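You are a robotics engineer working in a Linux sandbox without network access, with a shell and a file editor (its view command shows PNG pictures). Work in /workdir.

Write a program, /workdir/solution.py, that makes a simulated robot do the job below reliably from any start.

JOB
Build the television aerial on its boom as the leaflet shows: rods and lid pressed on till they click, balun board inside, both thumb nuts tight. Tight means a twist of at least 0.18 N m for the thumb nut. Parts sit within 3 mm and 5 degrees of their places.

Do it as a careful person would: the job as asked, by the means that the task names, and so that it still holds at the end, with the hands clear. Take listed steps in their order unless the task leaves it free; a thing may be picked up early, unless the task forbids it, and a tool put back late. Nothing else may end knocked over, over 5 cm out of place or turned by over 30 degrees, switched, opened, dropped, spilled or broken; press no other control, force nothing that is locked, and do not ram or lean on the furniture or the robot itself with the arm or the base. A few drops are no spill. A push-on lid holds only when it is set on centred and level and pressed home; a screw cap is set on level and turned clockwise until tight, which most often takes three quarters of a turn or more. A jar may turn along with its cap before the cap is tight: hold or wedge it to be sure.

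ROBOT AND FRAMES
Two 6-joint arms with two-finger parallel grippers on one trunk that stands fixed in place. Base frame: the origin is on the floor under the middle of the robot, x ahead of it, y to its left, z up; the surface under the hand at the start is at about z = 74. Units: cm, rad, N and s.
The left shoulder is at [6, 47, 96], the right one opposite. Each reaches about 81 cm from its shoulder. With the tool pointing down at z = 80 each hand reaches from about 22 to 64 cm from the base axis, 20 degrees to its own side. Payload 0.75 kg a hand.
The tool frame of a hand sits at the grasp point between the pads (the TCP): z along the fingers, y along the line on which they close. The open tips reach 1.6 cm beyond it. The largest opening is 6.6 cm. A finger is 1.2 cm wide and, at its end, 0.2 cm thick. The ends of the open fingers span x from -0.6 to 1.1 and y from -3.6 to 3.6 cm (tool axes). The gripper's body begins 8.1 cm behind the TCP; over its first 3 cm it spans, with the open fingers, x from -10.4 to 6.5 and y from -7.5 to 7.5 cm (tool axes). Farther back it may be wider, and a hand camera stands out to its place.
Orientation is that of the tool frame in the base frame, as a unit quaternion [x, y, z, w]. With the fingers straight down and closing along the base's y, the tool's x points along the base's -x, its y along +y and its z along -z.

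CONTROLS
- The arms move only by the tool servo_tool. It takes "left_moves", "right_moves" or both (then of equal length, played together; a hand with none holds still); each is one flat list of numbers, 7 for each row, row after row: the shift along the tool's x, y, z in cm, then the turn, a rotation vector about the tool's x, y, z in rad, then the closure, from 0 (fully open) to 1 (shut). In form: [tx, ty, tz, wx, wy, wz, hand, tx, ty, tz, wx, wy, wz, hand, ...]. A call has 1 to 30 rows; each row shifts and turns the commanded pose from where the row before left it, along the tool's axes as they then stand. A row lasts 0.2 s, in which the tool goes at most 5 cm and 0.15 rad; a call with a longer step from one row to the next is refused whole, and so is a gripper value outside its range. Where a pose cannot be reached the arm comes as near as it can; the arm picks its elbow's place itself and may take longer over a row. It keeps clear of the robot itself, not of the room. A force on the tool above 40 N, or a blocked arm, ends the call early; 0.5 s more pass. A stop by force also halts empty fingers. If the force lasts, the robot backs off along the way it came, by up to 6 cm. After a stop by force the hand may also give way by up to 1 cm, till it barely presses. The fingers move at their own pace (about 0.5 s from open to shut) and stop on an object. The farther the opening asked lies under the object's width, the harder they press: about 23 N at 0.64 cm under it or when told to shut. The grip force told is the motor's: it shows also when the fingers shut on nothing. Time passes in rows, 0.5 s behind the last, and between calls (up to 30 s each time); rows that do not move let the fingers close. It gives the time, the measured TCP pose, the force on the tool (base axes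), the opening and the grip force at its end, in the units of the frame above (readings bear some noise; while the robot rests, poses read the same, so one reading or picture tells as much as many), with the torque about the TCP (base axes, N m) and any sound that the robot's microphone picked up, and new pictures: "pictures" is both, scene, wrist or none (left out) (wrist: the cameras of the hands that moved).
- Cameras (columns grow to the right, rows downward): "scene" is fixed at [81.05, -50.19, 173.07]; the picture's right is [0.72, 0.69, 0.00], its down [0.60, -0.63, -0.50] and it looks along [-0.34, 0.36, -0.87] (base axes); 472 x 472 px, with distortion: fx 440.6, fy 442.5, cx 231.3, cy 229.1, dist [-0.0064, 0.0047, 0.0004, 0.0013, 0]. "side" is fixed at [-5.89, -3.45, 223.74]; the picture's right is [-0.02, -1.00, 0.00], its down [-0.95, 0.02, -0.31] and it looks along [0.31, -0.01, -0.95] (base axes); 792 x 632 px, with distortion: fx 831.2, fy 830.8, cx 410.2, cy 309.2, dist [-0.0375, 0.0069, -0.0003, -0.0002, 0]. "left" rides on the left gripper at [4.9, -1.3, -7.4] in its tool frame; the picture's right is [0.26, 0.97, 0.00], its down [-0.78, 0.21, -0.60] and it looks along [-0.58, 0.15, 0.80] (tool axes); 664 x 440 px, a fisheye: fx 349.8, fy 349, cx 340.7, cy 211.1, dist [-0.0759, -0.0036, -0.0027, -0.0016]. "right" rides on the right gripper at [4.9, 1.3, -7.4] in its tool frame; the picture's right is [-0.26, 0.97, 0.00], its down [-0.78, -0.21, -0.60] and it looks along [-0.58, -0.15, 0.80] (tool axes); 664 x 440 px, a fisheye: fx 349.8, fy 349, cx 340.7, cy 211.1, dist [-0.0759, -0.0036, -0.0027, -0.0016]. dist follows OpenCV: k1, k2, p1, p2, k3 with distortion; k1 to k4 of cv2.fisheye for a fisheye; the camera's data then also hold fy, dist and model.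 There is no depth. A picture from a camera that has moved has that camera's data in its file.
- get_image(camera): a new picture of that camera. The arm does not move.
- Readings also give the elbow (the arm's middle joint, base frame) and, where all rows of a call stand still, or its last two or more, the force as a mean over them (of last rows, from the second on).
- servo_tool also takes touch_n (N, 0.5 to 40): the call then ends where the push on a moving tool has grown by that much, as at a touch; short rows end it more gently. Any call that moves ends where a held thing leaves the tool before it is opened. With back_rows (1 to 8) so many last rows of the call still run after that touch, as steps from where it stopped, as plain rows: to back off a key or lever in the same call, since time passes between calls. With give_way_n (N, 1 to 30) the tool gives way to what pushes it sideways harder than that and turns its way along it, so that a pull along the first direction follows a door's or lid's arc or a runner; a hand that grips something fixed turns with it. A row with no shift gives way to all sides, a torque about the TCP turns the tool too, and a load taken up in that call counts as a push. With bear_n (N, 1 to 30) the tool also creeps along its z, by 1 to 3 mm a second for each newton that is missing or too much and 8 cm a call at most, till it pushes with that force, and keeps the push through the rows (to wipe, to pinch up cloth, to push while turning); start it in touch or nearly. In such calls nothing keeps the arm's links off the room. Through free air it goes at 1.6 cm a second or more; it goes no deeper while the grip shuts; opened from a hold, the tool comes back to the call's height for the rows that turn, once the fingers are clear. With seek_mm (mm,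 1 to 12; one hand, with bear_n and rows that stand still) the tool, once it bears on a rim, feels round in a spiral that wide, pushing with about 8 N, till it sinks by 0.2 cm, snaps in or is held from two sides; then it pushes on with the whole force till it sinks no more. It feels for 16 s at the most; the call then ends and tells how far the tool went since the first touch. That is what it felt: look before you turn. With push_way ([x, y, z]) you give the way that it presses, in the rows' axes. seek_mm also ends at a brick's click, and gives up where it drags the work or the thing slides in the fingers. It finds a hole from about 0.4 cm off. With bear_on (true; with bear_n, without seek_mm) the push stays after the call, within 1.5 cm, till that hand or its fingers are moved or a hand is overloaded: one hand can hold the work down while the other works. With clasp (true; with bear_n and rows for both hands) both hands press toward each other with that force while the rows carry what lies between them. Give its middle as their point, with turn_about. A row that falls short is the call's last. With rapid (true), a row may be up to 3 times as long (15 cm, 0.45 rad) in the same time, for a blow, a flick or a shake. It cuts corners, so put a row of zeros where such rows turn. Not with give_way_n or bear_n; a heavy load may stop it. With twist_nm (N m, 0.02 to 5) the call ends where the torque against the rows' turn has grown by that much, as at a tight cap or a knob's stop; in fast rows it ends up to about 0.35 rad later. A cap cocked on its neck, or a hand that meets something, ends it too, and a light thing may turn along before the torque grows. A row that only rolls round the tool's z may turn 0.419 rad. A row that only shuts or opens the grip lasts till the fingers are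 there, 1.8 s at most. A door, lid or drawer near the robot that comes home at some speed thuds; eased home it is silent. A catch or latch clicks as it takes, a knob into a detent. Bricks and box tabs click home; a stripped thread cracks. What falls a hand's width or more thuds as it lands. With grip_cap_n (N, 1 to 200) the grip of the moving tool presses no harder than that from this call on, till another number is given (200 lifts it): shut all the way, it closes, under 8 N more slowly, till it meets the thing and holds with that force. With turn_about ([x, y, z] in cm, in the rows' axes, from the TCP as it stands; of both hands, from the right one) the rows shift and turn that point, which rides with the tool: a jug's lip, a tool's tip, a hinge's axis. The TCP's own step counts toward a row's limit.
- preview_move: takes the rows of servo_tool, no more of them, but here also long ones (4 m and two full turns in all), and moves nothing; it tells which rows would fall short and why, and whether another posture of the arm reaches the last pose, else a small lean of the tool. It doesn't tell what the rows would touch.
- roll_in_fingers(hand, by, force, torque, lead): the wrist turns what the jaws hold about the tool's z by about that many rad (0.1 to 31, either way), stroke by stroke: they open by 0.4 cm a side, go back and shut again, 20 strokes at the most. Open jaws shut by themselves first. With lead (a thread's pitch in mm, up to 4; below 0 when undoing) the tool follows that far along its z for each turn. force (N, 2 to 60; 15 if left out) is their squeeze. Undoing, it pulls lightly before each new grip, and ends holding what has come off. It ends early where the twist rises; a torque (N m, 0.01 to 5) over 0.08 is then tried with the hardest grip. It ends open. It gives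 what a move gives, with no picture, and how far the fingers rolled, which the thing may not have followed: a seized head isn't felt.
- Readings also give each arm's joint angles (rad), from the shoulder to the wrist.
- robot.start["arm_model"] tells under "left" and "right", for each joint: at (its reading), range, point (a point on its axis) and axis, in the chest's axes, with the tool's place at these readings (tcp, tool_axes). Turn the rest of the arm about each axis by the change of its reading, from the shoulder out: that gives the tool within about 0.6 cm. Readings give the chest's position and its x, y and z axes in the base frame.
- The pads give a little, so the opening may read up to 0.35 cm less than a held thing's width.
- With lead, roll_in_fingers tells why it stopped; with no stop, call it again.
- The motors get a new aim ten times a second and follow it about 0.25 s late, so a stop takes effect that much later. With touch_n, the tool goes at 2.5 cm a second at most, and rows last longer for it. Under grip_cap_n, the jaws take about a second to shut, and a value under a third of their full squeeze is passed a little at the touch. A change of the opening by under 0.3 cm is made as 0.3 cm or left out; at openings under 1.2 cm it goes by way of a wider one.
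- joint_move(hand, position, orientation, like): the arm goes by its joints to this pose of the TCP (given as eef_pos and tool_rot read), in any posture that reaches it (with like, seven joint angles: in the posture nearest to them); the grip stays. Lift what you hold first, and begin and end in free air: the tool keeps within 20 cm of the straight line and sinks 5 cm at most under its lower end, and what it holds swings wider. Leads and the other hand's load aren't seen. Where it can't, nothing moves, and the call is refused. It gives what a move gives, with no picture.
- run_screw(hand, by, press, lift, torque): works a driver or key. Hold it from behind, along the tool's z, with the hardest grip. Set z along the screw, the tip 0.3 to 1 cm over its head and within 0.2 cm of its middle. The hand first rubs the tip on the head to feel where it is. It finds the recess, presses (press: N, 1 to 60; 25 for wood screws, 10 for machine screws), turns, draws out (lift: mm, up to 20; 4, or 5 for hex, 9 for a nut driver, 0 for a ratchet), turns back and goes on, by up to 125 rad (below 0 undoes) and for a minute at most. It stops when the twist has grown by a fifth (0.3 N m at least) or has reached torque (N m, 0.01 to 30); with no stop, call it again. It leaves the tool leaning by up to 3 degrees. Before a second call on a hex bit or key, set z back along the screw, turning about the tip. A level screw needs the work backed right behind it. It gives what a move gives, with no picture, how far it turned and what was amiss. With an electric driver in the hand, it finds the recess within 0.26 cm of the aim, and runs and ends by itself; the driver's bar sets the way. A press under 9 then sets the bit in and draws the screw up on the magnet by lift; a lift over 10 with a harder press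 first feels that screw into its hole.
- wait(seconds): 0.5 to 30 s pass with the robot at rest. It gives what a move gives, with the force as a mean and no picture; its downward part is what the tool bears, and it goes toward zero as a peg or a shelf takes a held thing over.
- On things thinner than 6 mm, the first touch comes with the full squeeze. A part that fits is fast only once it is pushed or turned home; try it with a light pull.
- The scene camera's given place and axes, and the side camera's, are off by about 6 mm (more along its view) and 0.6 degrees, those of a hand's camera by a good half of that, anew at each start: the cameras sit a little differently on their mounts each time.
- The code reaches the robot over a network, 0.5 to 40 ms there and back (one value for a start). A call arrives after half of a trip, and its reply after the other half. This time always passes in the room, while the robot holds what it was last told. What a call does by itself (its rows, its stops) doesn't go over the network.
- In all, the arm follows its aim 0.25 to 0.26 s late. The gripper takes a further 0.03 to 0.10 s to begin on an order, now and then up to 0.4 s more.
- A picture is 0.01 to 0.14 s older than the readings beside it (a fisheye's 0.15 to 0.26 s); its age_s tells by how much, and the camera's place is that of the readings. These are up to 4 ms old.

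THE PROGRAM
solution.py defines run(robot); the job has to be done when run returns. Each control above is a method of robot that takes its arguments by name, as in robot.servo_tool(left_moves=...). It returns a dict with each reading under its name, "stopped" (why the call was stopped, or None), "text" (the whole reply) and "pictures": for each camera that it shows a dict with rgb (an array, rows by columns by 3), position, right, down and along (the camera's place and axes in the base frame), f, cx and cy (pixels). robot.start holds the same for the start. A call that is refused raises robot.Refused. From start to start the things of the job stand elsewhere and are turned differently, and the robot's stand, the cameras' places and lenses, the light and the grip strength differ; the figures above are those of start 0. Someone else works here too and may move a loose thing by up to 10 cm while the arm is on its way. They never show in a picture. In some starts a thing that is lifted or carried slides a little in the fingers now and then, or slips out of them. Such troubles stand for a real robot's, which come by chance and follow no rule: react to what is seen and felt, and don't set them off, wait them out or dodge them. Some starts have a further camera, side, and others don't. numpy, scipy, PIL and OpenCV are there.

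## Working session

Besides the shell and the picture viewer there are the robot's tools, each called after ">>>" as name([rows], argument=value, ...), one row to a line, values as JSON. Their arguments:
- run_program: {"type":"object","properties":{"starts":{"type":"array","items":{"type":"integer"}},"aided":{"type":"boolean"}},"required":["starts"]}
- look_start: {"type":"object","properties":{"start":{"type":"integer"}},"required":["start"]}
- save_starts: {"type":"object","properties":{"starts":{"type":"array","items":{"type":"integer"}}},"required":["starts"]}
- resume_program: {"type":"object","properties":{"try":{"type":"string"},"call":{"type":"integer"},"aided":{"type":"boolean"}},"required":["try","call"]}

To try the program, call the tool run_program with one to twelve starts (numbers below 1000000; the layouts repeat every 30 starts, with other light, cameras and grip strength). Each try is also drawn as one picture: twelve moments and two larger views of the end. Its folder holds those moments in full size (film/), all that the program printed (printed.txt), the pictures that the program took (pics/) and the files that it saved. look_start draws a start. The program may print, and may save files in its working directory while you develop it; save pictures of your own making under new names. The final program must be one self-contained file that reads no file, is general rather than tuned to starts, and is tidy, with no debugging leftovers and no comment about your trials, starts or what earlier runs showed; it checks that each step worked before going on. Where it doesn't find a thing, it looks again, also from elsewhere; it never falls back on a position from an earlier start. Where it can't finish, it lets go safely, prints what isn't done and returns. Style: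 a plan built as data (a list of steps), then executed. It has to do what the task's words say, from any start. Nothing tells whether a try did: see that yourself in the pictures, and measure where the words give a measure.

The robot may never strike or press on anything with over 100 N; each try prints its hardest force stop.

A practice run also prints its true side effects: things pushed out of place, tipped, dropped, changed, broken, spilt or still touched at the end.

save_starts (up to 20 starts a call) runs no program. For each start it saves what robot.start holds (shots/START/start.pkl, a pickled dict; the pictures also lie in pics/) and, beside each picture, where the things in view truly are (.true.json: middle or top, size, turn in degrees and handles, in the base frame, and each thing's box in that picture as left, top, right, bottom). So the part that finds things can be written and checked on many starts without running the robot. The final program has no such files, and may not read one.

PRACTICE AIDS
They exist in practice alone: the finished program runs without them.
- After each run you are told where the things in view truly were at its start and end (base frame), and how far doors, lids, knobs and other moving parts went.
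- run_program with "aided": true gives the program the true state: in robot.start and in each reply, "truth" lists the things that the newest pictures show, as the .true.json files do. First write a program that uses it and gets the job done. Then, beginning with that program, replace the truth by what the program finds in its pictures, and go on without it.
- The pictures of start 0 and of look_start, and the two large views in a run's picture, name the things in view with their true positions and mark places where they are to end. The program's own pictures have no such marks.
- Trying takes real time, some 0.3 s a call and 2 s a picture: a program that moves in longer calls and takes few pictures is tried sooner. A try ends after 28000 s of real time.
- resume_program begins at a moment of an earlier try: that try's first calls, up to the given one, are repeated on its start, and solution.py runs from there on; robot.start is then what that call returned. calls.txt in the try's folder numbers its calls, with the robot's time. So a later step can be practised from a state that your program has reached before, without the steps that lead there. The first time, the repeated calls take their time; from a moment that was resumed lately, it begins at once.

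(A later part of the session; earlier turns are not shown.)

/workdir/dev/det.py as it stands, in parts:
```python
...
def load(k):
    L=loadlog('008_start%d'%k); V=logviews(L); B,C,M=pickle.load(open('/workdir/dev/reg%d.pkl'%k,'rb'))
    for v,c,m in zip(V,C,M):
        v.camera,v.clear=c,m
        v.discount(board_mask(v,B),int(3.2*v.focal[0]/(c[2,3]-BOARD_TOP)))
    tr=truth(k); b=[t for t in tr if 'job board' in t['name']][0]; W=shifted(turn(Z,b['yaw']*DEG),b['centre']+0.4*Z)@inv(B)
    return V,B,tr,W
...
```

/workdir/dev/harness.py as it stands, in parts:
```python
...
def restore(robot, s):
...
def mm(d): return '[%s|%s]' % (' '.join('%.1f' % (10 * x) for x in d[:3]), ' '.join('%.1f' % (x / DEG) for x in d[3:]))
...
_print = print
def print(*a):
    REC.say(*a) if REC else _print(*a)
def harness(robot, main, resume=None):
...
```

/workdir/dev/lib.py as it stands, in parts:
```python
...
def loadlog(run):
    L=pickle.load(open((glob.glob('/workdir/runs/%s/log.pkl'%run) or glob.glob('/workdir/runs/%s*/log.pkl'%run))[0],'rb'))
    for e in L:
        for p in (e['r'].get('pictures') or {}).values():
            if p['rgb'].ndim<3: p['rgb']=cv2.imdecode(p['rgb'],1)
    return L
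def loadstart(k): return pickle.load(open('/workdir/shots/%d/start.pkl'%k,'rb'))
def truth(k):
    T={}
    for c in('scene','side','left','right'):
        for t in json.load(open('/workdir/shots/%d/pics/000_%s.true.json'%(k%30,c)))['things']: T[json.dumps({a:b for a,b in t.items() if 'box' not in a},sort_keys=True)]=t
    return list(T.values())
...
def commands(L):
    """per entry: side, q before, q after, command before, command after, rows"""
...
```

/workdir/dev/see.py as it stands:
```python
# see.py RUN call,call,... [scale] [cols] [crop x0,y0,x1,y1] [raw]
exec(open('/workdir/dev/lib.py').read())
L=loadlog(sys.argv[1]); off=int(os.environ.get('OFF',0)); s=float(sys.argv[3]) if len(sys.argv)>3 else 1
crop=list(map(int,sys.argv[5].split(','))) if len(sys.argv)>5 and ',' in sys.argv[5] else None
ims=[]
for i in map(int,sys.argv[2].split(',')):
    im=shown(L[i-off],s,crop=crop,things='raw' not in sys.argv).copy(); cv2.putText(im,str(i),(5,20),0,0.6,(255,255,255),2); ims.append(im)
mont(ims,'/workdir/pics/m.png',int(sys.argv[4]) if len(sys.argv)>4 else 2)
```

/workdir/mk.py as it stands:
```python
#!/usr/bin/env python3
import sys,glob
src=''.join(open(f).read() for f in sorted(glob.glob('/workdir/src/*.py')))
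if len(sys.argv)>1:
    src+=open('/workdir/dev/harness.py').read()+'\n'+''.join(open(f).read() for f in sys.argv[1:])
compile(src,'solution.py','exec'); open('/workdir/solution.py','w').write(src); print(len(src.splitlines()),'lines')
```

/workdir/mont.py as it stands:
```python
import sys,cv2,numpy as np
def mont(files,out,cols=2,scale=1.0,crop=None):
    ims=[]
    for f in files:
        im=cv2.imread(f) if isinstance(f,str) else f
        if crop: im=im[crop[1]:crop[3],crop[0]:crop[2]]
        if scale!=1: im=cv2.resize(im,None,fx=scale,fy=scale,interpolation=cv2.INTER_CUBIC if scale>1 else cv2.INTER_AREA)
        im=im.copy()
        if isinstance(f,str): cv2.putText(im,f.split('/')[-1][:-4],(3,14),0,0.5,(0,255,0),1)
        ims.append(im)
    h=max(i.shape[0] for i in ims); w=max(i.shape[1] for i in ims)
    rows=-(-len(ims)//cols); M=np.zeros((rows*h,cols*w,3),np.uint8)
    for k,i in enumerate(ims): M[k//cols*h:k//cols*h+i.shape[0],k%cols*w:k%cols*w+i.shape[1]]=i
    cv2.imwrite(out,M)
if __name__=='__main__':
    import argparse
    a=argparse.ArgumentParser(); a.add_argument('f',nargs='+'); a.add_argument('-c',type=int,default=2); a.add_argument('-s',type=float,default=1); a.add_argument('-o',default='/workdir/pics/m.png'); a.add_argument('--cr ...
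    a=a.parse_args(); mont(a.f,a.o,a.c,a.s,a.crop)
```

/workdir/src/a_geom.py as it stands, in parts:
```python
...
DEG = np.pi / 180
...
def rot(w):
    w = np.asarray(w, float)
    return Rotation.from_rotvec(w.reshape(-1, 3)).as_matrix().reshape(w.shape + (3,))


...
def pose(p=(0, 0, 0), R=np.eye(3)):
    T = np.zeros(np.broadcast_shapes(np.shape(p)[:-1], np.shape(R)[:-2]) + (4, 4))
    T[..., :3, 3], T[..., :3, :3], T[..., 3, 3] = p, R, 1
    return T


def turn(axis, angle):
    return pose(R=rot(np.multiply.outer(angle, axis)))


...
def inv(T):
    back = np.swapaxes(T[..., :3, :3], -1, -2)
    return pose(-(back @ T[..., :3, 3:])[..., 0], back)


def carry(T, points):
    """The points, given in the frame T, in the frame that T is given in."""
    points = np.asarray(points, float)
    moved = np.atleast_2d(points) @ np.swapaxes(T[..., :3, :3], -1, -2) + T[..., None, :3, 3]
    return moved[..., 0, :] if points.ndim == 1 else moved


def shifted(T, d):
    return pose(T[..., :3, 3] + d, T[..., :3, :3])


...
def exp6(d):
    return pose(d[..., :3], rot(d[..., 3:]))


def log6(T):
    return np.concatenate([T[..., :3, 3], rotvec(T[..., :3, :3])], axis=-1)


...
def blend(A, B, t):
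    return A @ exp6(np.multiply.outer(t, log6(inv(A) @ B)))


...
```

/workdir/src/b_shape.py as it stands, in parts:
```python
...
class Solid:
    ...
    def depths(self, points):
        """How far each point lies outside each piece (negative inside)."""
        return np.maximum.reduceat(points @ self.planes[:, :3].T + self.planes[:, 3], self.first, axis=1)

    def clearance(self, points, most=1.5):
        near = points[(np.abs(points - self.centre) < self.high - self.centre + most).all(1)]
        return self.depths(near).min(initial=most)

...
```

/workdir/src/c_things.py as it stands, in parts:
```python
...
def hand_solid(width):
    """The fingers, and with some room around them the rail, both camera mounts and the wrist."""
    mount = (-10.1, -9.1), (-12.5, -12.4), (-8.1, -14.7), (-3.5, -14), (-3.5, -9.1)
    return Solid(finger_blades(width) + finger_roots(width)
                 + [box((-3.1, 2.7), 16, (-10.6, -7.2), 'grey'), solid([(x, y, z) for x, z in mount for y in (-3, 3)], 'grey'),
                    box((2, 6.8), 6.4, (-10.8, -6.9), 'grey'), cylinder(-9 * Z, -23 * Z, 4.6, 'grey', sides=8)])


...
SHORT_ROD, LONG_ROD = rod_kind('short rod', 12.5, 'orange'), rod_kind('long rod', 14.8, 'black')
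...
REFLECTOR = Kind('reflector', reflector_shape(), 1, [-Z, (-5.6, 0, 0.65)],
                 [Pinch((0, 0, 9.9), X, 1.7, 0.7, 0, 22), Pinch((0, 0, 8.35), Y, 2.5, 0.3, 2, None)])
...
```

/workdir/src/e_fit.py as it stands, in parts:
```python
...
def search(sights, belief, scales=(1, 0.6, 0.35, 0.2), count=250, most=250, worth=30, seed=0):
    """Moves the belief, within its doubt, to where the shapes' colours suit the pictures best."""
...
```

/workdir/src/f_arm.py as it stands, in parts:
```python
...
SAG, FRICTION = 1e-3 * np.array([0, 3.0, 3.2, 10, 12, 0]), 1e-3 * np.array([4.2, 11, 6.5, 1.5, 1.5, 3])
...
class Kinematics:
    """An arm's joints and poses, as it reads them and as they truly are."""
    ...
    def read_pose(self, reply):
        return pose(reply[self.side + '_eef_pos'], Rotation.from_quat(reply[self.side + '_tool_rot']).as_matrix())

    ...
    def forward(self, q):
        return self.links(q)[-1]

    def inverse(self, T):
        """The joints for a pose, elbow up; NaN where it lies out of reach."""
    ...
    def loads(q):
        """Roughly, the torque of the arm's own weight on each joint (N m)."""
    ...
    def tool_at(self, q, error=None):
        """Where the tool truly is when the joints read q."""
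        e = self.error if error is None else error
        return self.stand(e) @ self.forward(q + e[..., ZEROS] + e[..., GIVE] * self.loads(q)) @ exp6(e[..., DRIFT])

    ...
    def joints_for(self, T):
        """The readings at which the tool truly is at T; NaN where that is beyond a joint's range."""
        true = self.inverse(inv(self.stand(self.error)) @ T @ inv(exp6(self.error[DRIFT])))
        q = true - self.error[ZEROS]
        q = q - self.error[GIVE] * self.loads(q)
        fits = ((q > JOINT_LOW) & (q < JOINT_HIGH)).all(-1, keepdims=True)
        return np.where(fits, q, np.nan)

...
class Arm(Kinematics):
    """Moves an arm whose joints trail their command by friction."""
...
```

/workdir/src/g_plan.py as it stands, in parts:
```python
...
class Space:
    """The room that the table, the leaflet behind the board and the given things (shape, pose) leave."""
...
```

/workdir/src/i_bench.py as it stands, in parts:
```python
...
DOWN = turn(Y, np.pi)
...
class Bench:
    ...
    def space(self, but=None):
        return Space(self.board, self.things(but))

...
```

```bash
cd /workdir && export OMP_NUM_THREADS=1 && python3 - <<'E'
exec(open('/workdir/dev/lib.py').read())
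for run in ('013_start1','013_start11'):
  L=loadlog(run)
  for i,e in enumerate(L):
    t=[l for l in e['r'].get('text','').split('\n') if not (l.startswith(('left_','right_','chest','t:')) or 'joints allow' in l)]
    if t and i: print(run,i,e['call'],e['r']['t']-L[i-1]['r']['t'],[k for k in e['r'] if not k.startswith(('left_','right_','chest'))], t)
L=loadlog('013_start1')
print(L[153]['r']['text']); print(L[153]['r'].keys())
E
```

```text
013_start1 136 servo_tool 1.3000000000000114 ['stopped', 'text', 't', "left joints allow a turn about the tool's z of", 'heard', 'pictures'] ['heard: snap']
013_start1 153 servo_tool 5.199999999999989 ['stopped', 'text', 't', 'right hand out of reach, approached as far as the arm can', "right joints allow a turn about the tool's z of", 'pictures'] ["right hand out of reach, approached as far as the arm can: row 22 (row 22: the arm would meet the robot's body; short by 0.3 cm and 0.07 rad)"]
013_start1 160 servo_tool 4.100000000000023 ['stopped', 'text', 't', 'right hand out of reach, approached as far as the arm can', "right joints allow a turn about the tool's z of", 'pictures'] ["right hand out of reach, approached as far as the arm can: row 16 (row 16: the arm would meet the robot's body; short by 3.0 cm and 0.122 rad)"]
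013_start1 164 servo_tool 0.7000000000000455 ['stopped', 'text', 't', 'right hand out of reach, approached as far as the arm can', "right joints allow a turn about the tool's z of", 'pictures'] ["right hand out of reach, approached as far as the arm can: row 1 (row 1: the arm would meet the robot's body; short by 4.8 cm and 0.035 rad)"]
013_start1 166 servo_tool 2.2000000000000455 ['stopped', 'text', 't', "right joints allow a turn about the tool's z of", 'stops so far', 'stopped in row 8 (right hand)', 'pictures'] ['stops so far: 1, the hardest at 40 N', 'stopped in row 8 (right hand): the force on the tool passed its limit at 40 N (the readings are from after the stop); the commanded pose is now the measured one']
013_start11 109 servo_tool 1.4000000000000057 ['stopped', 'text', 't', "left joints allow a turn about the tool's z of", 'heard', 'pictures'] ['heard: snap']
013_start11 147 servo_tool 1.3000000000000114 ['stopped', 'text', 't', "left joints allow a turn about the tool's z of", 'heard', 'pictures'] ['heard: snap']
013_start11 229 servo_tool 5.7999999999999545 ['stopped', 'text', 't', 'left hand out of reach, approached as far as the arm can', "left joints allow a turn about the tool's z of", 'pictures'] ["left hand out of reach, approached as far as the arm can: row 25 (row 25: the arm would meet the robot's body; short by 0.7 cm and 0.105 rad)"]
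t: 339.0
left_eef_pos: [30.8, 47.34, 105.32]
left_tool_rot: [0.024, 0.999, 0.047, -0.002]
left_ft_force: [1.1, -0.4, 0.4]
left_wrist_torque: [-0.01, -0.02, 0.02]
left_width: 2.58
left_grip_force: 0.1
left_joint angles: [0.063, -0.365, 0.0, 1.967, -0.094, 1.546, 0.017]
left_elbow: [0.9, 47.3, 126.19]
right_eef_pos: [32.14, -0.03, 82.16]
right_tool_rot: [0.889, -0.277, 0.352, -0.096]
right_ft_force: [0.8, -4.1, 1.1]
right_wrist_torque: [0.11, 0.14, -0.13]
right_width: 2.51
right_grip_force: 32.7
right_joint angles: [1.311, 0.74, 0.0, 1.447, -0.913, 0.993, -0.689]
right_elbow: [12.32, -23.19, 114.12]
right hand out of reach, approached as far as the arm can: row 22 (row 22: the arm would meet the robot's body; short by 0.3 cm and 0.07 rad)
right joints allow a turn about the tool's z of: [3.665, 0.0]
chest position: [-0.01, -0.0, 96.0]
chest axes: [[1.0, 0.0, 0.0], [0.0, 1.0, 0.0], [0.0, 0.0, 1.0]]
dict_keys(['stopped', 'text', 't', 'left_eef_pos', 'left_tool_rot', 'left_ft_force', 'left_wrist_torque', 'left_width', 'left_grip_force', 'left_joint angles', 'left_elbow', 'right_eef_pos', 'right_tool_rot', 'right_ft_force', 'right_wrist_torque', 'right_width', 'right_grip_force', 'right_joint angles', 'right_elbow', 'right hand out of reach, approached as far as the arm can', "right joints allow a turn about the tool's z of", 'chest position', 'chest axes', 'pictures'])
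```

```bash
cd /workdir && export OMP_NUM_THREADS=1 && cat > dev/exp4.py <<'E'
def run(robot):
    def main(robot):
        a = Arm(robot, 'right'); T0 = a.read_pose(robot.start); rng = np.random.default_rng(0); out = []
        while len(out) < 90:
            R = pose(R=rot(rot(rng.uniform(0, 2 * np.pi) * Z) @ X * rng.uniform(0, 60) * DEG)) @ turn(Z, rng.uniform(0, 2 * np.pi)) @ DOWN
            y, z = rng.uniform(-50, 0), rng.uniform(75, 90)
            A, B = shifted(R, [44, y, z]), shifted(R, [14, y, z])
            q = a.joints_for(blend(A, B, np.linspace(0, .7, 8)))
            if np.isnan(q).any() or np.abs(np.diff(q, axis=0)).max() > .5: continue
            P = np.concatenate([a.forward(np.linspace(a.q, q[0], 6)), blend(A, B, np.arange(1, 25) / 24)])
            rows = np.column_stack([log6(inv(P[:-1]) @ P[1:]), np.zeros(len(P) - 1)])
            try: r = robot.preview_move(right_moves=rows.ravel().tolist())
            except robot.Refused as e: r = dict(text='REFUSED %s' % e)
            out.append((P, r['text']))
        pickle.dump(out, open('prev.pkl', 'wb')); _print(out[0][1][:600])
    harness(robot, main)
E
./mk.py dev/exp4.py
```

```text
1750 lines
```

>>> run_program(starts=[0])

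```text
start 0: the program ran to its end; ended at 2 s after 90 calls; force stops 0; side effects: none; picture: runs/014_start0/film.png
truly, at the start (base frame, cm): dipole middle [55.0, 36.2, 76.2], turned 119.0 degrees; balun board middle [37.0, 32.7, 75.9], turned 122.0 degrees; reflector grid middle [49.0, -37.3, 80.2], turned -90.0 degrees; short director rod middle [34.0, 10.0, 75.7], turned 65.0 degrees; short director rod middle [31.9, -9.2, 75.7], turned -96.0 degrees; short director rod middle [33.6, -24.9, 75.7], turned 88.0 degrees; short director rod middle [33.7, -45.4, 75.7], turned -176.0 degrees; long director rod middle [60.9, 16.0, 75.7], turned -5.0 degrees; long director rod middle [57.7, -2.8, 75.7], turned 143.0 degrees; long director rod middle [59.7, -18.5, 76.3], turned 0.0 degrees; long director rod middle [56.7, -47.1, 75.7], turned 77.0 degrees; dipole lid middle [34.2, 23.5, 76.1], turned 21.0 degrees; thumb nut middle [32.1, -5.1, 76.1], turned -141.0 degrees; thumb nut middle [33.8, -13.5, 76.1], turned 64.0 degrees; aerial boom middle [46.0, -2.5, 80.0], turned -90.0 degrees; blue job board middle [46.0, -2.5, 74.4], turned -90.0 degrees
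truly, at the end (base frame, cm): dipole middle [55.0, 36.2, 76.2], turned 119.0 degrees; balun board middle [37.0, 32.7, 75.9], turned 122.0 degrees; reflector grid middle [49.0, -37.3, 80.2], turned -90.0 degrees; short director rod middle [34.0, 10.0, 75.7], turned 65.0 degrees; short director rod middle [31.9, -9.2, 75.7], turned -96.0 degrees; short director rod middle [33.6, -24.9, 75.7], turned 88.0 degrees; short director rod middle [33.7, -45.4, 75.7], turned -176.0 degrees; long director rod middle [60.9, 16.0, 75.7], turned -5.0 degrees; long director rod middle [57.7, -2.8, 75.7], turned 143.0 degrees; long director rod middle [59.7, -18.5, 76.3], turned 0.0 degrees; long director rod middle [56.7, -47.1, 75.7], turned 77.0 degrees; dipole lid middle [34.2, 23.5, 76.1], turned 21.0 degrees; thumb nut middle [32.1, -5.1, 76.1], turned -141.0 degrees; thumb nut middle [33.8, -13.5, 76.1], turned 64.0 degrees; aerial boom middle [46.0, -2.5, 80.0], turned -90.0 degrees; blue job board middle [46.0, -2.5, 74.4], turned -90.0 degrees
right hand would fall short: row 25, 26, 27, 28, 29 (row 25: the arm would meet the robot's body; short by 1.2 cm and 0.0 rad; no clear posture reaches the last pose from here)
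```

```bash
cd /workdir && export OMP_NUM_THREADS=1 && cat > dev/body.py <<'E'
exec(open('/workdir/dev/lib.py').read())
import re
out=pickle.load(open('runs/014_start0/prev.pkl','rb')); a=Kinematics(loadstart(0),'right')
rows=[]
for P,t in out:
    m=re.search(r"\(row (\d+): (.*?); short by ([\d.]+) cm and ([\d.]+) rad",t)
    if not m: continue
    i=int(m[1]); 
    if 'body' not in m[2] or i<7: continue
    T=shifted(P[i],[float(m[3]),0,0]); H=hand_solid(6.6); best=[]
    for pc in H.pieces:
        c=carry(T,pc.corners); e=np.concatenate([np.linspace(u,v,12) for u,v in itertools.combinations(c,2)])
        d=np.hypot(np.maximum(e[:,0]-17.5,0),np.maximum(e[:,2]-83.3,0))+np.minimum(0,np.maximum(e[:,0]-17.5,e[:,2]-83.3)); k=d.argmin(); best.append((d[k],e[k]))
    k=np.argmin([b[0] for b in best]); rows.append((k,best[k][0],best[k][1],T[:3,3],float(m[4]),carry(inv(T),best[k][1])))
for r in sorted(rows,key=lambda r:(r[0],r[2][2])): print(r[0],'%.1f'%r[1],r[2].round(1),r[3].round(1),r[4],r[5].round(1))
E
python3 dev/body.py
```

```text
0 0.1 [ 17.6 -25.3  78.8] [ 19.5 -21.9  78.9] 0.0 [ 0.9 -3.5  1.6]
0 0.0 [ 17.5 -35.3  79.7] [ 20.4 -32.9  78.6] 0.0 [ 0.9 -3.5  1.6]
0 0.1 [ 17.6 -14.6  81.8] [ 18.9 -10.9  82.3] 0.0 [ 0.9 -3.5  1.6]
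0 0.1 [ 17.6 -31.5  82.2] [ 19.  -35.   81.3] 0.0 [-0.1 -3.5  1.6]
0 0.1 [ 17.6 -29.6  82.3] [ 19.2 -32.2  84.6] 0.0 [-0.1 -3.5  1.6]
0 0.1 [ 17.6 -16.2  82.9] [ 19.3 -19.4  84.2] 0.0 [-0.3 -3.6  1.1]
0 0.0 [ 17.5 -38.9  83.1] [ 21.  -40.2  83.7] 0.0 [-0.3 -3.6  1.1]
0 0.4 [ 17.9 -30.8  83.1] [ 22.4 -31.9  79.9] 0.0 [-1.5 -4.8 -2.5]
0 -0.0 [ 17.5 -24.4  83.1] [ 20.5 -21.9  83.7] 0.0 [ 1.  -3.7  1.1]
0 -0.1 [ 17.4 -14.2  83.2] [ 14.4 -12.6  84.7] 0.0 [ 0.7 -3.3  1.6]
0 -0.0 [ 17.5 -19.8  83.3] [ 19.4 -16.4  83. ] 0.0 [ 1.2 -3.6 -0.4]
0 -0.0 [ 17.5 -28.7  83.3] [ 19.1 -27.   86.3] 0.0 [-0.  -3.5  1.6]
0 0.0 [ 17.5 -41.1  83.3] [ 21.7 -41.5  83.7] 0.0 [ 1.2 -4.1  0.1]
0 0.7 [ 18.  -43.3  83.8] [ 22.7 -44.5  84.4] 0.0 [ 1.4 -4.6 -0.9]
0 0.9 [ 18.2 -42.4  83.9] [ 22.6 -41.3  83.8] 0.0 [ 1.3 -4.3 -0.4]
0 1.4 [ 18.4 -49.8  84.3] [ 21.6 -48.3  85.9] 0.0 [ 0.9 -3.5  1.6]
0 2.0 [ 19.1 -48.6  84.5] [ 21.6 -45.7  85.4] 0.0 [ 0.9 -3.5  1.6]
0 1.8 [ 18.6 -48.7  84.7] [ 22.  -49.2  86.4] 0.0 [-0.1 -3.5  1.6]
0 2.2 [ 17.7 -51.1  85.5] [ 19.8 -48.   86. ] 0.0 [ 0.9 -3.3  1.6]
0 2.3 [ 17.7 -44.8  85.6] [ 18.9 -41.9  87.8] 0.0 [-0.1 -3.5  1.6]
0 2.8 [ 18.3 -43.1  86. ] [ 20.6 -45.8  87.5] 0.0 [-0.1 -3.5  1.6]
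0 4.0 [ 19.8 -50.   86.6] [ 21.8 -46.7  87.5] 0.0 [ 0.9 -3.5  1.6]
1 -0.0 [ 17.5 -37.6  78.5] [ 19.8 -40.8  78.6] 0.0 [0.9 3.5 1.6]
1 -0.1 [ 17.4 -27.7  81.2] [ 14.9 -28.   83.8] 0.0 [-0.1  3.3  1.6]
1 0.0 [ 17.5 -44.1  81.2] [ 21.  -43.8  79.3] 0.0 [0.9 3.5 1.6]
1 0.0 [ 17.5 -47.4  81.7] [ 20.1 -49.8  79.8] 0.0 [0.9 3.5 1.6]
1 0.2 [ 17.7 -47.9  81.7] [ 21.4 -49.3  81.5] 0.0 [0.9 3.5 1.6]
1 0.1 [ 17.6 -26.1  82.2] [ 20.3 -28.7  81. ] 0.0 [0.9 3.5 1.6]
1 0.0 [ 17.5 -17.2  82.3] [ 14.4 -17.7  84.2] 0.0 [-0.1  3.3  1.6]
1 -0.0 [ 17.5 -14.8  82.9] [ 21.3 -17.4  79.1] 0.0 [ 1.7  5.2 -2.5]
1 -0.3 [ 17.2 -11.5  83. ] [ 22.7 -13.9  82.9] 0.0 [ 1.7  5.2 -2.5]
1 -0.1 [ 17.4 -18.7  83.1] [ 19.2 -20.9  86. ] 0.0 [1.1 3.9 0.6]
1 0.0 [ 17.5 -32.7  83.1] [ 19.3 -28.6  81.4] 0.0 [-1.2  4.5 -1.5]
1 -0.1 [ 17.2 -12.   83.2] [17.7 -8.8 85.2] 0.0 [-0.3  3.6  1.1]
1 -0.1 [ 17.4 -17.7  83.2] [ 14.6 -17.2  85.3] 0.0 [-0.3  3.4  1.1]
1 -0.1 [ 17.4 -27.   83.2] [ 20.8 -28.7  84.4] 0.0 [1.  3.7 1.1]
1 -0.1 [ 17.4 -21.4  83.2] [ 20.6 -18.8  83.9] 0.0 [-0.8  4.1 -0.4]
1 -0.0 [ 13.8 -15.7  83.3] [ 16.  -16.8  86.2] 0.0 [0.9 3.5 1.6]
1 0.2 [ 17.7 -25.6  83.5] [ 22.6 -24.   81.4] 0.0 [-1.5  4.8 -2.5]
1 0.8 [ 16.  -39.9  84.1] [ 19.2 -38.5  85.4] 0.0 [-0.1  3.3  1.6]
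1 0.8 [ 15.5 -39.9  84.1] [ 18.8 -38.4  84.8] 0.0 [-0.1  3.3  1.6]
1 2.0 [ 18.9 -46.4  84.7] [ 20.2 -49.2  87.2] 0.0 [0.9 3.5 1.6]
1 3.0 [ 16.6 -42.7  86.3] [ 20.3 -42.8  86.2] 0.0 [-0.1  3.3  1.6]
1 3.3 [ 16.7 -43.7  86.6] [ 18.9 -46.5  88. ] 0.0 [0.9 3.3 1.6]
1 4.8 [ 20.5 -43.   87. ] [ 23.5 -38.9  86.3] 0.0 [-1.4  4.6 -2. ]
1 3.8 [ 17.5 -48.4  87.1] [ 17.3 -45.6  89.7] 0.0 [0.9 3.5 1.6]
1 4.3 [ 15.9 -41.4  87.6] [ 19.5 -40.5  87.9] 0.0 [0.9 3.3 1.6]
2 -0.4 [ 17.1 -39.7  81.6] [ 21.8 -38.5  75.8] 0.0 [ 1.9 -6.3 -3.8]
2 -0.6 [ 16.9 -16.   82.5] [ 25.3 -17.4  78.7] 0.0 [ 2.6 -6.2 -6.5]
2 -0.5 [ 17.  -19.3  82.7] [ 25.3 -22.   79.3] 0.0 [ 2.6 -6.3 -6.5]
2 -0.2 [ 17.3 -48.5  83. ] [ 24.5 -49.7  77.7] 0.0 [-2.8 -6.2 -5.8]
2 -0.2 [16.9 -5.  83.1] [ 21.6 -10.7  81.2] 0.0 [-2.1 -6.3 -3.8]
2 -0.2 [ 17.2 -28.2  83.1] [ 23.2 -33.1  80.9] 0.0 [-2.3 -6.2 -4.4]
3 -0.5 [17.  -4.5 80.9] [23.6 -1.2 76.6] 0.0 [ 2.9  6.2 -5. ]
3 -0.2 [ 17.3 -11.8  81.6] [22.6 -9.6 75.3] 0.0 [ 2.9  6.3 -5. ]
3 -0.5 [ 17.  -14.6  82.8] [ 26.  -14.1  82.3] 0.0 [-2.8  6.2 -5.8]
3 -0.4 [ 17.1 -20.   82.9] [ 22.5 -25.   86.2] 0.0 [ 2.5  6.2 -4.4]
3 -0.3 [ 17.2 -16.1  83. ] [ 21.7 -21.   79.5] 0.0 [ 2.   6.2 -3.8]
3 -0.2 [ 17.3 -28.8  83. ] [ 21.8 -32.2  78.3] 0.0 [-0.6  6.2 -3.8]
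3 -0.2 [ 17.3 -10.   83.1] [ 20.1 -13.7  76.3] 0.0 [ 2.7  6.2 -4.6]
4 -0.7 [ 16.8 -22.   81. ] [ 22.1 -29.7  75. ] 0.0 [ 2.7  8.  -7.2]
4 -1.5 [ 16.  -25.4  81.5] [ 27.5 -18.4  80.3] 0.0 [  2.7  -8.  -10.6]
4 -0.9 [ 16.5 -12.8  82.4] [ 26.6 -16.3  79.8] 0.0 [ 2.7  8.  -7.2]
4 -0.7 [ 16.8 -30.   82.4] [ 28.7 -31.6  83.6] 0.0 [-3.1 -8.  -8.4]
4 -0.7 [ 16.8 -29.9  82.5] [ 28.  -34.2  80.7] 0.0 [ 2.7  8.  -8.7]
5 -1.4 [16.1 -7.1 81.4] [ 32.9 -10.5  76.4] 0.0 [-12.5  -3.  -12.4]
5 1.3 [ 13.3 -30.2  84.6] [ 20.2 -41.8  88.2] 0.0 [-10.1  -3.   -9.1]
5 1.8 [ 18.2 -54.2  84.9] [ 28.6 -48.8  77.5] 0.0 [-10.1   3.   -9.1]
6 -1.4 [ 16.1 -43.3  81.9] [ 20.3 -36.9  75.2] 0.0 [ 6.8 -3.2 -6.9]
6 -1.3 [ 16.  -30.1  82. ] [ 24.  -31.7  76.6] 0.0 [ 6.8 -1.5 -6.9]
6 0.0 [ 17.5 -35.6  83.2] [ 24.  -42.7  81.1] 0.0 [ 6.8 -2.  -6.9]
7 -1.1 [16.4 -3.  82.1] [33.4 -6.8 75.9] 0.0 [  3.3   3.3 -17.9]
```

```bash
cd /workdir && export OMP_NUM_THREADS=1 && python3 dev/see.py 013_start11 156,163,102,230 1 2
```

```text
(no output)
```

View /workdir/pics/m.png

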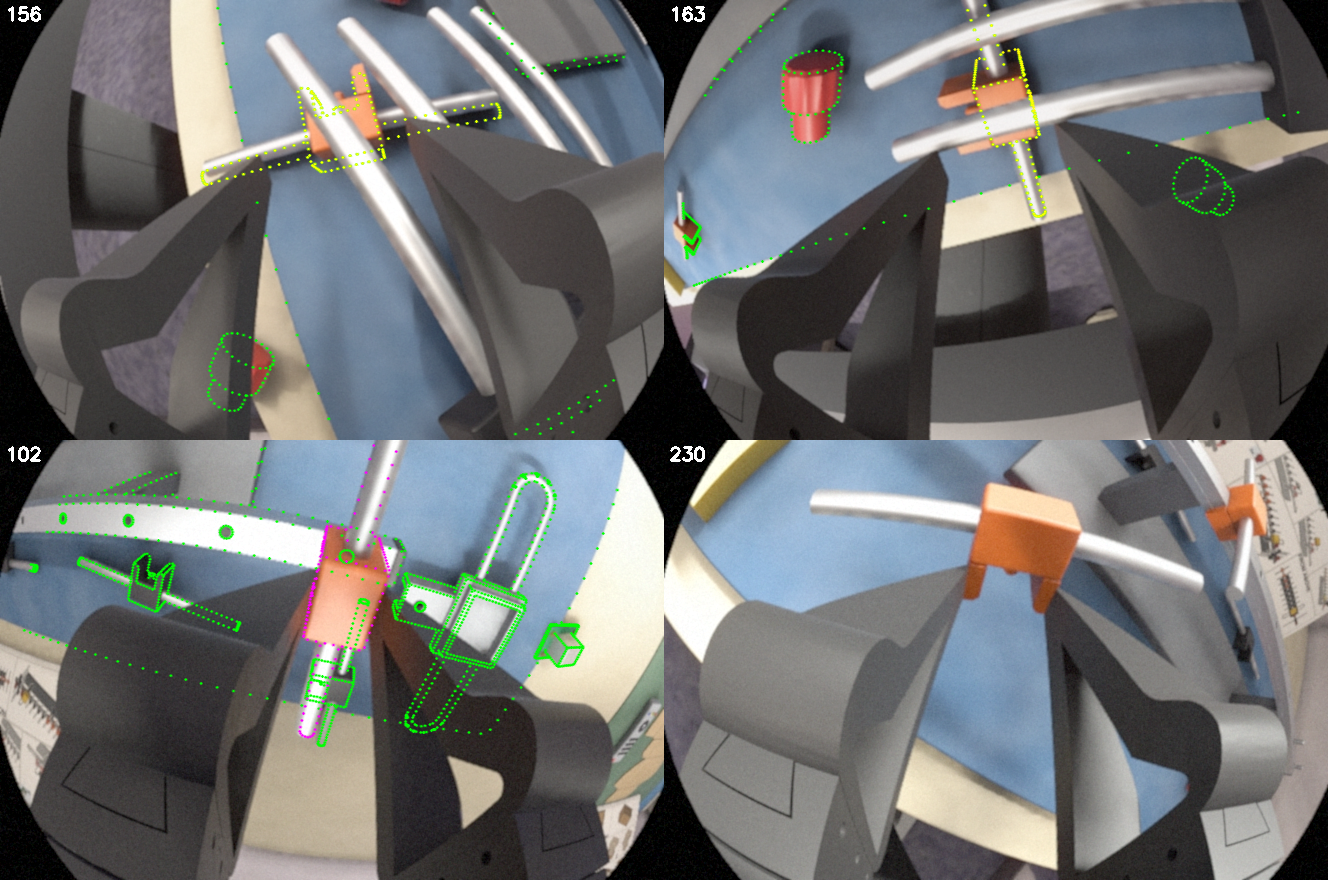

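```bash
cd /workdir && export OMP_NUM_THREADS=1 && python3 - <<'E'
exec(open('/workdir/dev/lib.py').read())
print([ (t['name'],t['centre'],t['yaw'],t['tilt']) for t in truth(11) if 'refl' in t['name']])
L=loadlog('013_start11'); S=pickle.load(open('runs/013_start11/states.pkl','rb'))
print(sorted(S))
s=S[115]; R=[p for p in s['parts'] if p['kind']=='reflector'][0]['T']; print(R.round(2))
b=restore(None,s); sp=Space(s['board'],[(REFLECTOR.shape,R)]); sp.cloud=carry(R,REFLECTOR.shape.cloud)
for c in commands(L):
    if c['side']=='right' and 113<c['i']<157 and c['n']>1:
        a=b.arms[1]; T=a.forward(c['c0']); best=(9,)
        for r in np.reshape(L[c['i']]['args']['right_moves'],(-1,7)):
            T=T@exp6(r[:6]); q=a.inverse(T); q=q+SAG*a.loads(q); W=a.tool_at(q)
            d=hand_solid(4.).clearance(carry(inv(W),sp.cloud),9); best=min(best,(d,W[:3,3].round(1).tolist()))
        print(c['i'],c['n'],best,c['F'])
E
python3 dev/see.py 013_start11 118,124,132,140 0.7 2
```

```text
[('reflector grid', [49.0, -32.3, 80.2], -90.0, 0)]
[77, 88, 94, 101, 112, 115, 123, 129, 139, 150, 153, 160, 203, 215, 220, 229, 230]
[[  0.     1.    -0.    47.48]
 [ -1.     0.     0.01 -30.4 ]
 [  0.01   0.     1.    74.87]
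 [  0.     0.     0.     1.  ]]
117 19 (np.float64(7.124117933707234), [32.2, -41.2, 87.2]) [0.3, 0.4, -0.3]
119 4 (np.float64(8.596926143114311), [30.6, -42.4, 78.6]) [-2.1, 0.9, 1.4]
120 4 (np.float64(8.178055306090855), [31.2, -41.3, 77.0]) [-1.1, -0.8, 2.1]
122 30 (np.float64(1.0890028134428522), [27.8, -31.1, 80.7]) [-1.7, -4.5, 1.1]
125 4 (9,) [-1.2, -3.5, 2.1]
129 4 (9,) [2.8, 3.9, -3.4]
130 19 (np.float64(6.018552436789749), [45.1, -22.5, 92.9]) [2.9, -0.2, 1.6]
155 18 (np.float64(1.5596262965741854), [31.6, -18.9, 84.9]) [-2.7, -1.2, 4.7]
```

View /workdir/pics/m.png

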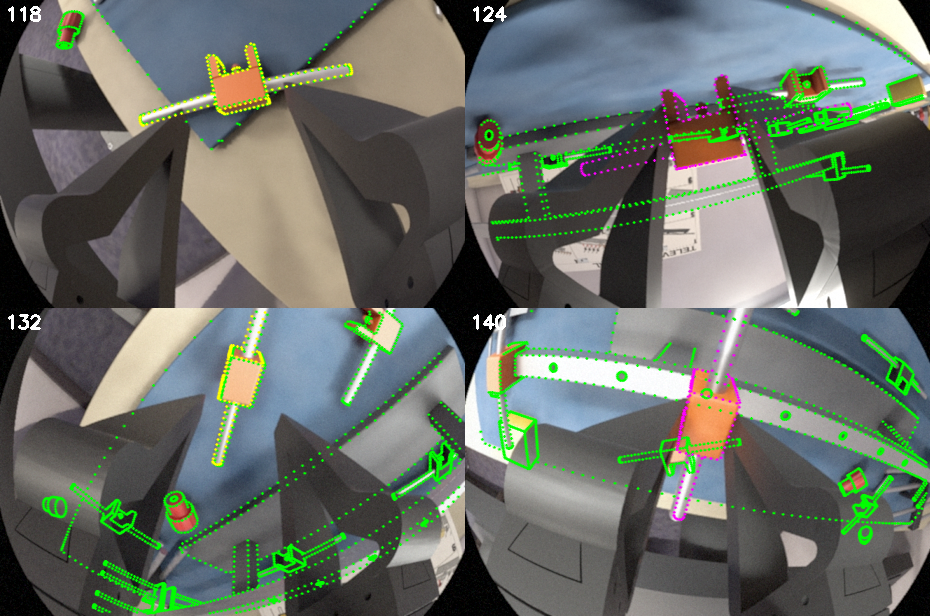

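```bash
cd /workdir && ls runs/013_start11/film && export OMP_NUM_THREADS=1 && python3 - <<'E'
import cv2,glob
from mont import mont
f=sorted(glob.glob('runs/013_start11/film/*'))
ims=[cv2.imread(x) for x in f[5:11]]
print(ims[0].shape)
ims=[cv2.resize(i,(440,int(440*i.shape[0]/i.shape[1]))) for i in ims]
mont(ims,'pics/m.png',3)
E
```

```text
00_0s.png
01_27s.png
02_56s.png
03_79s.png
04_112s.png
05_142s.png
06_168s.png
07_214s.png
08_265s.png
09_330s.png
10_418s.png
11_513s.png
(400, 640, 3)
```

View /workdir/pics/m.png

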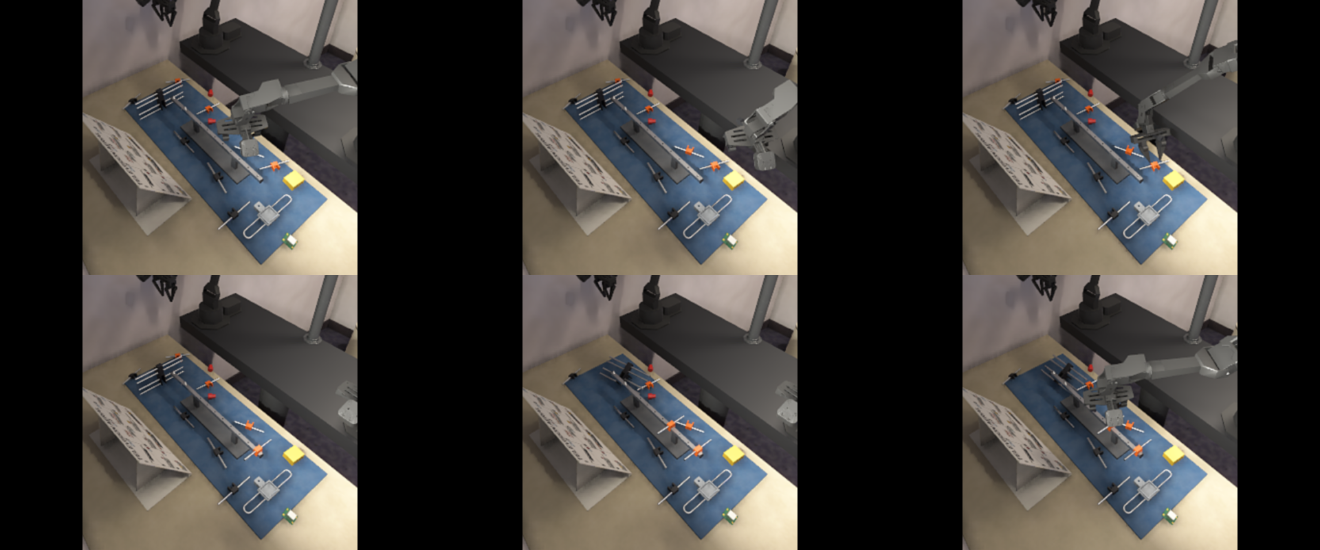

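```bash
cd /workdir && export OMP_NUM_THREADS=1 && python3 - <<'E'
exec(open('/workdir/dev/lib.py').read())
L=loadlog('013_start11'); S=pickle.load(open('runs/013_start11/states.pkl','rb'))
s=S[123]; R=[p for p in s['parts'] if p['kind']=='reflector'][0]['T']
b=restore(None,s); cloud=carry(R,REFLECTOR.shape.cloud)
c=[c for c in commands(L) if c['i']==122][0]
a=b.arms[1]; T=a.forward(c['c0']); Ts=[T]
for r in np.reshape(L[122]['args']['right_moves'],(-1,7)): Ts.append(Ts[-1]@exp6(r[:6]))
H=hand_solid(2.5)
for k,(A,B) in enumerate(zip(Ts,Ts[1:])):
  for t in (0.5,1):
    q=a.inverse(blend(A,B,t)); q=q+SAG*a.loads(q); W=a.tool_at(q); p=carry(inv(W),cloud); D=H.depths(p); i,j=np.unravel_index(D.argmin(),D.shape)
    if D.min()<5: print(k,W[:3,3].round(1),q.round(2),'%.1f'%D.min(),j,p[i].round(1),cloud[i].round(1),'rod %.1f'%SHORT_ROD.shape.clearance(carry(inv(W@b.hold),cloud),9))
print(L[122]['r']['t']-L[121]['r']['t'])
E
```

```text
5 [ 28.6 -36.2  81.2] [0.05 0.15 2.51 0.86 0.71 0.81] 5.0 1 [ 6.3  7.4 -0.1] [ 35.8 -30.6  84.4] rod 5.5
6 [ 28.4 -35.7  81.1] [0.08 0.15 2.49 0.81 0.71 0.83] 4.5 3 [ 5.7  8.4 -1.1] [ 36.4 -30.5  84.8] rod 4.5
6 [ 28.2 -35.3  81. ] [0.12 0.15 2.48 0.76 0.71 0.85] 3.7 3 [ 4.8  7.9 -1.6] [ 35.5 -30.6  84.7] rod 3.7
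7 [ 28.  -34.9  80.9] [0.15 0.16 2.46 0.71 0.71 0.88] 4.0 3 [ 4.   8.2 -2.2] [ 35.5 -30.6  84.7] rod 2.9
7 [ 27.9 -34.5  80.9] [0.19 0.16 2.45 0.66 0.71 0.9 ] 3.9 4 [ 2.4 11.8 -3.3] [ 39.1 -30.5  84.8] rod 2.3
8 [ 27.8 -34.1  80.8] [0.22 0.16 2.43 0.61 0.71 0.92] 3.5 4 [ 1.6 10.9 -3.7] [ 38.2 -30.5  84.8] rod 2.1
8 [ 27.7 -33.7  80.7] [0.26 0.17 2.41 0.56 0.71 0.94] 3.0 4 [ 0.6 10.8 -4.2] [ 38.2 -30.5  84.8] rod 2.1
9 [ 27.7 -33.3  80.7] [0.3  0.17 2.4  0.51 0.71 0.97] 2.6 4 [-0.4 10.6 -4.6] [ 38.2 -30.5  84.8] rod 1.9
9 [ 27.6 -32.9  80.7] [0.33 0.18 2.38 0.46 0.72 0.99] 2.3 4 [-1.2  9.8 -4.9] [ 37.6 -30.5  84.8] rod 1.7
10 [ 27.7 -32.5  80.7] [0.37 0.18 2.37 0.41 0.72 1.01] 2.0 4 [-2.5  9.9 -5.2] [ 38.2 -30.5  84.8] rod 1.8
10 [ 27.7 -32.1  80.6] [0.4  0.18 2.35 0.36 0.72 1.04] 1.8 4 [-3.5  9.4 -5.4] [ 38.2 -30.5  84.8] rod 2.4
11 [ 27.8 -31.6  80.7] [0.44 0.19 2.33 0.31 0.72 1.06] 1.6 4 [-4.5  9.4 -5.6] [ 38.8 -30.2  84.8] rod 3.0
11 [ 27.9 -31.1  80.7] [0.48 0.19 2.32 0.26 0.72 1.08] 1.8 3 [-3.7  6.  -5. ] [ 35.5 -30.6  84.7] rod 3.6
12 [ 28.  -30.6  80.8] [0.51 0.19 2.3  0.21 0.72 1.11] 1.5 3 [-4.1  5.6 -4.9] [ 35.5 -30.1  84.8] rod 4.0
12 [ 28.2 -30.1  80.8] [0.55 0.2  2.28 0.16 0.72 1.13] 2.2 3 [-4.8  4.8 -4.8] [ 35.5 -30.1  84.8] rod 3.4
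13 [ 28.3 -29.5  81. ] [0.59 0.2  2.27 0.11 0.72 1.15] 2.6 4 [-5.7  3.7 -4.6] [ 35.5 -30.4  84.8] rod 3.5
13 [ 28.5 -28.9  81.1] [0.62 0.21 2.25 0.06 0.73 1.17] 3.0 4 [-6.1  3.  -4.2] [ 35.5 -30.1  84.8] rod 4.0
14 [ 28.7 -28.2  81.3] [0.66 0.21 2.24 0.   0.73 1.2 ] 3.5 4 [-6.6  2.  -3.8] [ 35.5 -30.1  84.8] rod 4.5
14 [ 28.9 -27.5  81.4] [ 0.7   0.21  2.22 -0.05  0.73  1.22] 3.9 4 [-7.   0.9 -3.4] [ 35.5 -30.1  84.8] rod 4.6
15 [ 29.1 -26.6  81.7] [ 0.74  0.22  2.2  -0.1   0.73  1.25] 4.3 4 [-7.4 -0.2 -2.9] [ 35.5 -30.1  84.8] rod 4.4
15 [ 29.2 -25.8  81.9] [ 0.77  0.22  2.19 -0.15  0.73  1.27] 4.8 4 [-7.8 -1.7 -2.4] [ 35.5 -30.4  84.8] rod 4.2
7.199999999999989
```

```bash
cd /workdir && export OMP_NUM_THREADS=1 && python3 - <<'E'
exec(open('/workdir/dev/lib.py').read())
for run,st,calls,k in(('013_start11',229,range(224,230),0),('013_start1',153,range(146,154),1)):
  L=loadlog(run); S=pickle.load(open('runs/%s/states.pkl'%run,'rb'))
  b=restore(None,S[st]); sp=b.bench.space(but=b.held); a=b.arms[k]; P=b.held.T
  for c in commands(L):
    if c['i'] not in calls: continue
    W=a.tool_at(c['q']); print(run,c['i'],c['n'],'tool',mm(log6(inv(P@inv(b.hold))@W)),'F',c['F'],L[c['i']]['r'][a.side+'_width'])
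    if c['n']>15:
      T=a.forward(c['c0']); o=[]
      for r in np.reshape(L[c['i']]['args'][a.side+'_moves'],(-1,7)):
        T=T@exp6(r[:6]); q=a.inverse(T); q=q+SAG*a.loads(q); W=a.tool_at(q)@b.hold
        o.append('%.1f/%.1f'%(SHORT_ROD.shape.clearance(carry(inv(W),sp.cloud),9),carry(W,SHORT_ROD.shape.corners)[:,2].min()-74.8))
      print('   ',' '.join(o))
E
```

```text
013_start11 224 4 tool [1.0 -0.8 -23.1|-0.2 -0.1 -0.3] F [-1.6, 4.1, 1.6] 4.01
013_start11 225 1 tool [3.0 -0.1 -21.6|0.2 0.1 -0.0] F [0.1, -1.2, -0.3] 4.01
013_start11 226 1 tool [1.7 0.7 -21.3|-0.3 -0.0 -0.3] F [-1.3, 3.7, 2.5] 4.01
013_start11 227 4 tool [0.5 -0.0 -0.7|-0.2 0.0 -0.1] F [-2.0, 3.9, 2.4] 4.01
013_start11 228 1 tool [0.2 -1.5 -0.5|0.1 -0.2 -0.1] F [-0.6, 1.4, 2.0] 2.5
013_start11 229 30 tool [-57.2 172.4 -1.6|10.5 -11.1 158.6] F [6.1, -6.0, -4.3] 2.48
    2.6/2.5 4.6/4.6 4.2/4.6 4.2/4.2 4.2/3.9 4.1/3.5 3.7/3.2 3.4/2.9 2.9/2.6 2.6/2.5 2.3/2.3 2.1/2.3 2.0/2.2 1.9/2.3 1.9/2.4 1.9/2.5 1.9/2.7 1.9/2.9 1.8/3.2 1.7/3.5 1.6/3.8 1.5/4.2 1.9/4.6 2.3/4.8 3.0/4.7 4.0/4.6 3.6/4.6 3.5/4.5 3.4/2.4 3.9/1.6
013_start1 146 4 tool [-1.1 2.2 -23.2|-0.1 -0.3 -0.0] F [-0.9, -2.0, 0.6] 4.01
013_start1 147 1 tool [-0.7 1.8 -22.2|-0.3 -0.0 -0.1] F [0.5, 1.7, 0.8] 4.01
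013_start1 148 1 tool [-0.8 0.8 -22.3|-0.1 -0.0 -0.0] F [0.5, 0.2, 0.3] 4.01
013_start1 149 4 tool [-2.2 0.3 -1.7|-0.1 -0.1 0.3] F [-1.7, -3.7, 1.4] 4.01
013_start1 150 1 tool [-2.9 1.3 -1.2|-0.2 -0.1 0.5] F [-1.5, -3.6, 2.4] 4.01
013_start1 151 1 tool [-0.3 -1.0 -0.1|0.1 0.0 0.3] F [0.3, 0.7, 1.4] 4.01
013_start1 152 1 tool [0.0 -0.9 -0.2|0.1 -0.0 0.1] F [1.1, 1.0, 2.7] 2.51
013_start1 153 28 tool [4.6 58.1 -78.5|-7.7 3.5 -142.6] F [0.8, -4.1, 1.1] 2.51
    2.8/2.4 4.0/4.3 3.7/3.6 3.7/3.0 3.9/2.6 3.4/2.1 2.8/1.8 2.4/1.5 2.1/1.3 1.7/1.1 1.7/1.0 1.3/1.0 1.4/1.1 1.4/1.2 1.4/1.4 1.4/1.6 1.6/2.0 2.0/2.3 2.0/2.7 2.5/3.2 3.1/3.6 3.2/4.0 3.5/4.0 3.7/4.1 3.8/4.2 4.2/4.3 2.6/2.6 2.8/1.6
```

```bash
cd /workdir && export OMP_NUM_THREADS=1 && cat > dev/exp4.py <<'E'
def run(robot):
    def main(robot):
        a = Arm(robot, 'right'); out = []
        for ln in (44, 52, 60, 70, 80):
          for sp in range(0, 360, 15):
            for hd in (75, 60, 90, 45):
                R = pose(R=rot(rot(hd * DEG * Z) @ -Y * ln * DEG)) @ turn(Z, (sp + hd) * DEG) @ DOWN
                A, B = shifted(R, [8, 2, 100]), shifted(R, [8, 2, 82])
                q = a.inverse(blend(A, B, np.linspace(0, 1, 8)))
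                if not np.isnan(q).any() and np.abs(np.diff(q, axis=0)).max() < .5 and np.abs(q[:, [3, 5]]).max() < 3.05 and q[:, 4].min() > .12: break
            else: continue
            P = np.concatenate([a.forward(np.linspace(a.q, q[0], 12)), blend(A, B, np.arange(1, 19) / 18)])
            rows = np.column_stack([log6(inv(P[:-1]) @ P[1:]), np.full(len(P) - 1, .7)])
            try: r = robot.preview_move(right_moves=rows.ravel().tolist())
            except robot.Refused as e: r = dict(text='REFUSED %s' % e)
            out.append((P, r['text'], ln, sp))
        pickle.dump(out, open('prev.pkl', 'wb')); _print(len(out))
    harness(robot, main)
E
./mk.py dev/exp4.py
```

```text
1752 lines
```

>>> run_program(starts=[0])

```text
start 0: the program ran to its end; ended at 3 s after 108 calls; force stops 0; side effects: none; picture: runs/015_start0/film.png
truly, at the start (base frame, cm): dipole middle [55.0, 36.2, 76.2], turned 119.0 degrees; balun board middle [37.0, 32.7, 75.9], turned 122.0 degrees; reflector grid middle [49.0, -37.3, 80.2], turned -90.0 degrees; short director rod middle [34.0, 10.0, 75.7], turned 65.0 degrees; short director rod middle [31.9, -9.2, 75.7], turned -96.0 degrees; short director rod middle [33.6, -24.9, 75.7], turned 88.0 degrees; short director rod middle [33.7, -45.4, 75.7], turned -176.0 degrees; long director rod middle [60.9, 16.0, 75.7], turned -5.0 degrees; long director rod middle [57.7, -2.8, 75.7], turned 143.0 degrees; long director rod middle [59.7, -18.5, 76.3], turned 0.0 degrees; long director rod middle [56.7, -47.1, 75.7], turned 77.0 degrees; dipole lid middle [34.2, 23.5, 76.1], turned 21.0 degrees; thumb nut middle [32.1, -5.1, 76.1], turned -141.0 degrees; thumb nut middle [33.8, -13.5, 76.1],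 turned 64.0 degrees; aerial boom middle [46.0, -2.5, 80.0], turned -90.0 degrees; blue job board middle [46.0, -2.5, 74.4], turned -90.0 degrees
truly, at the end (base frame, cm): dipole middle [55.0, 36.2, 76.2], turned 119.0 degrees; balun board middle [37.0, 32.7, 75.9], turned 122.0 degrees; reflector grid middle [49.0, -37.3, 80.2], turned -90.0 degrees; short director rod middle [34.0, 10.0, 75.7], turned 65.0 degrees; short director rod middle [31.9, -9.2, 75.7], turned -96.0 degrees; short director rod middle [33.6, -24.9, 75.7], turned 88.0 degrees; short director rod middle [33.7, -45.4, 75.7], turned -176.0 degrees; long director rod middle [60.9, 16.0, 75.7], turned -5.0 degrees; long director rod middle [57.7, -2.8, 75.7], turned 143.0 degrees; long director rod middle [59.7, -18.5, 76.3], turned 0.0 degrees; long director rod middle [56.7, -47.1, 75.7], turned 77.0 degrees; dipole lid middle [34.2, 23.5, 76.1], turned 21.0 degrees; thumb nut middle [32.1, -5.1, 76.1], turned -141.0 degrees; thumb nut middle [33.8, -13.5, 76.1], turned 64.0 degrees; aerial boom middle [46.0, -2.5, 80.0], turned -90.0 degrees; blue job board middle [46.0, -2.5, 74.4], turned -90.0 degrees
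108
```

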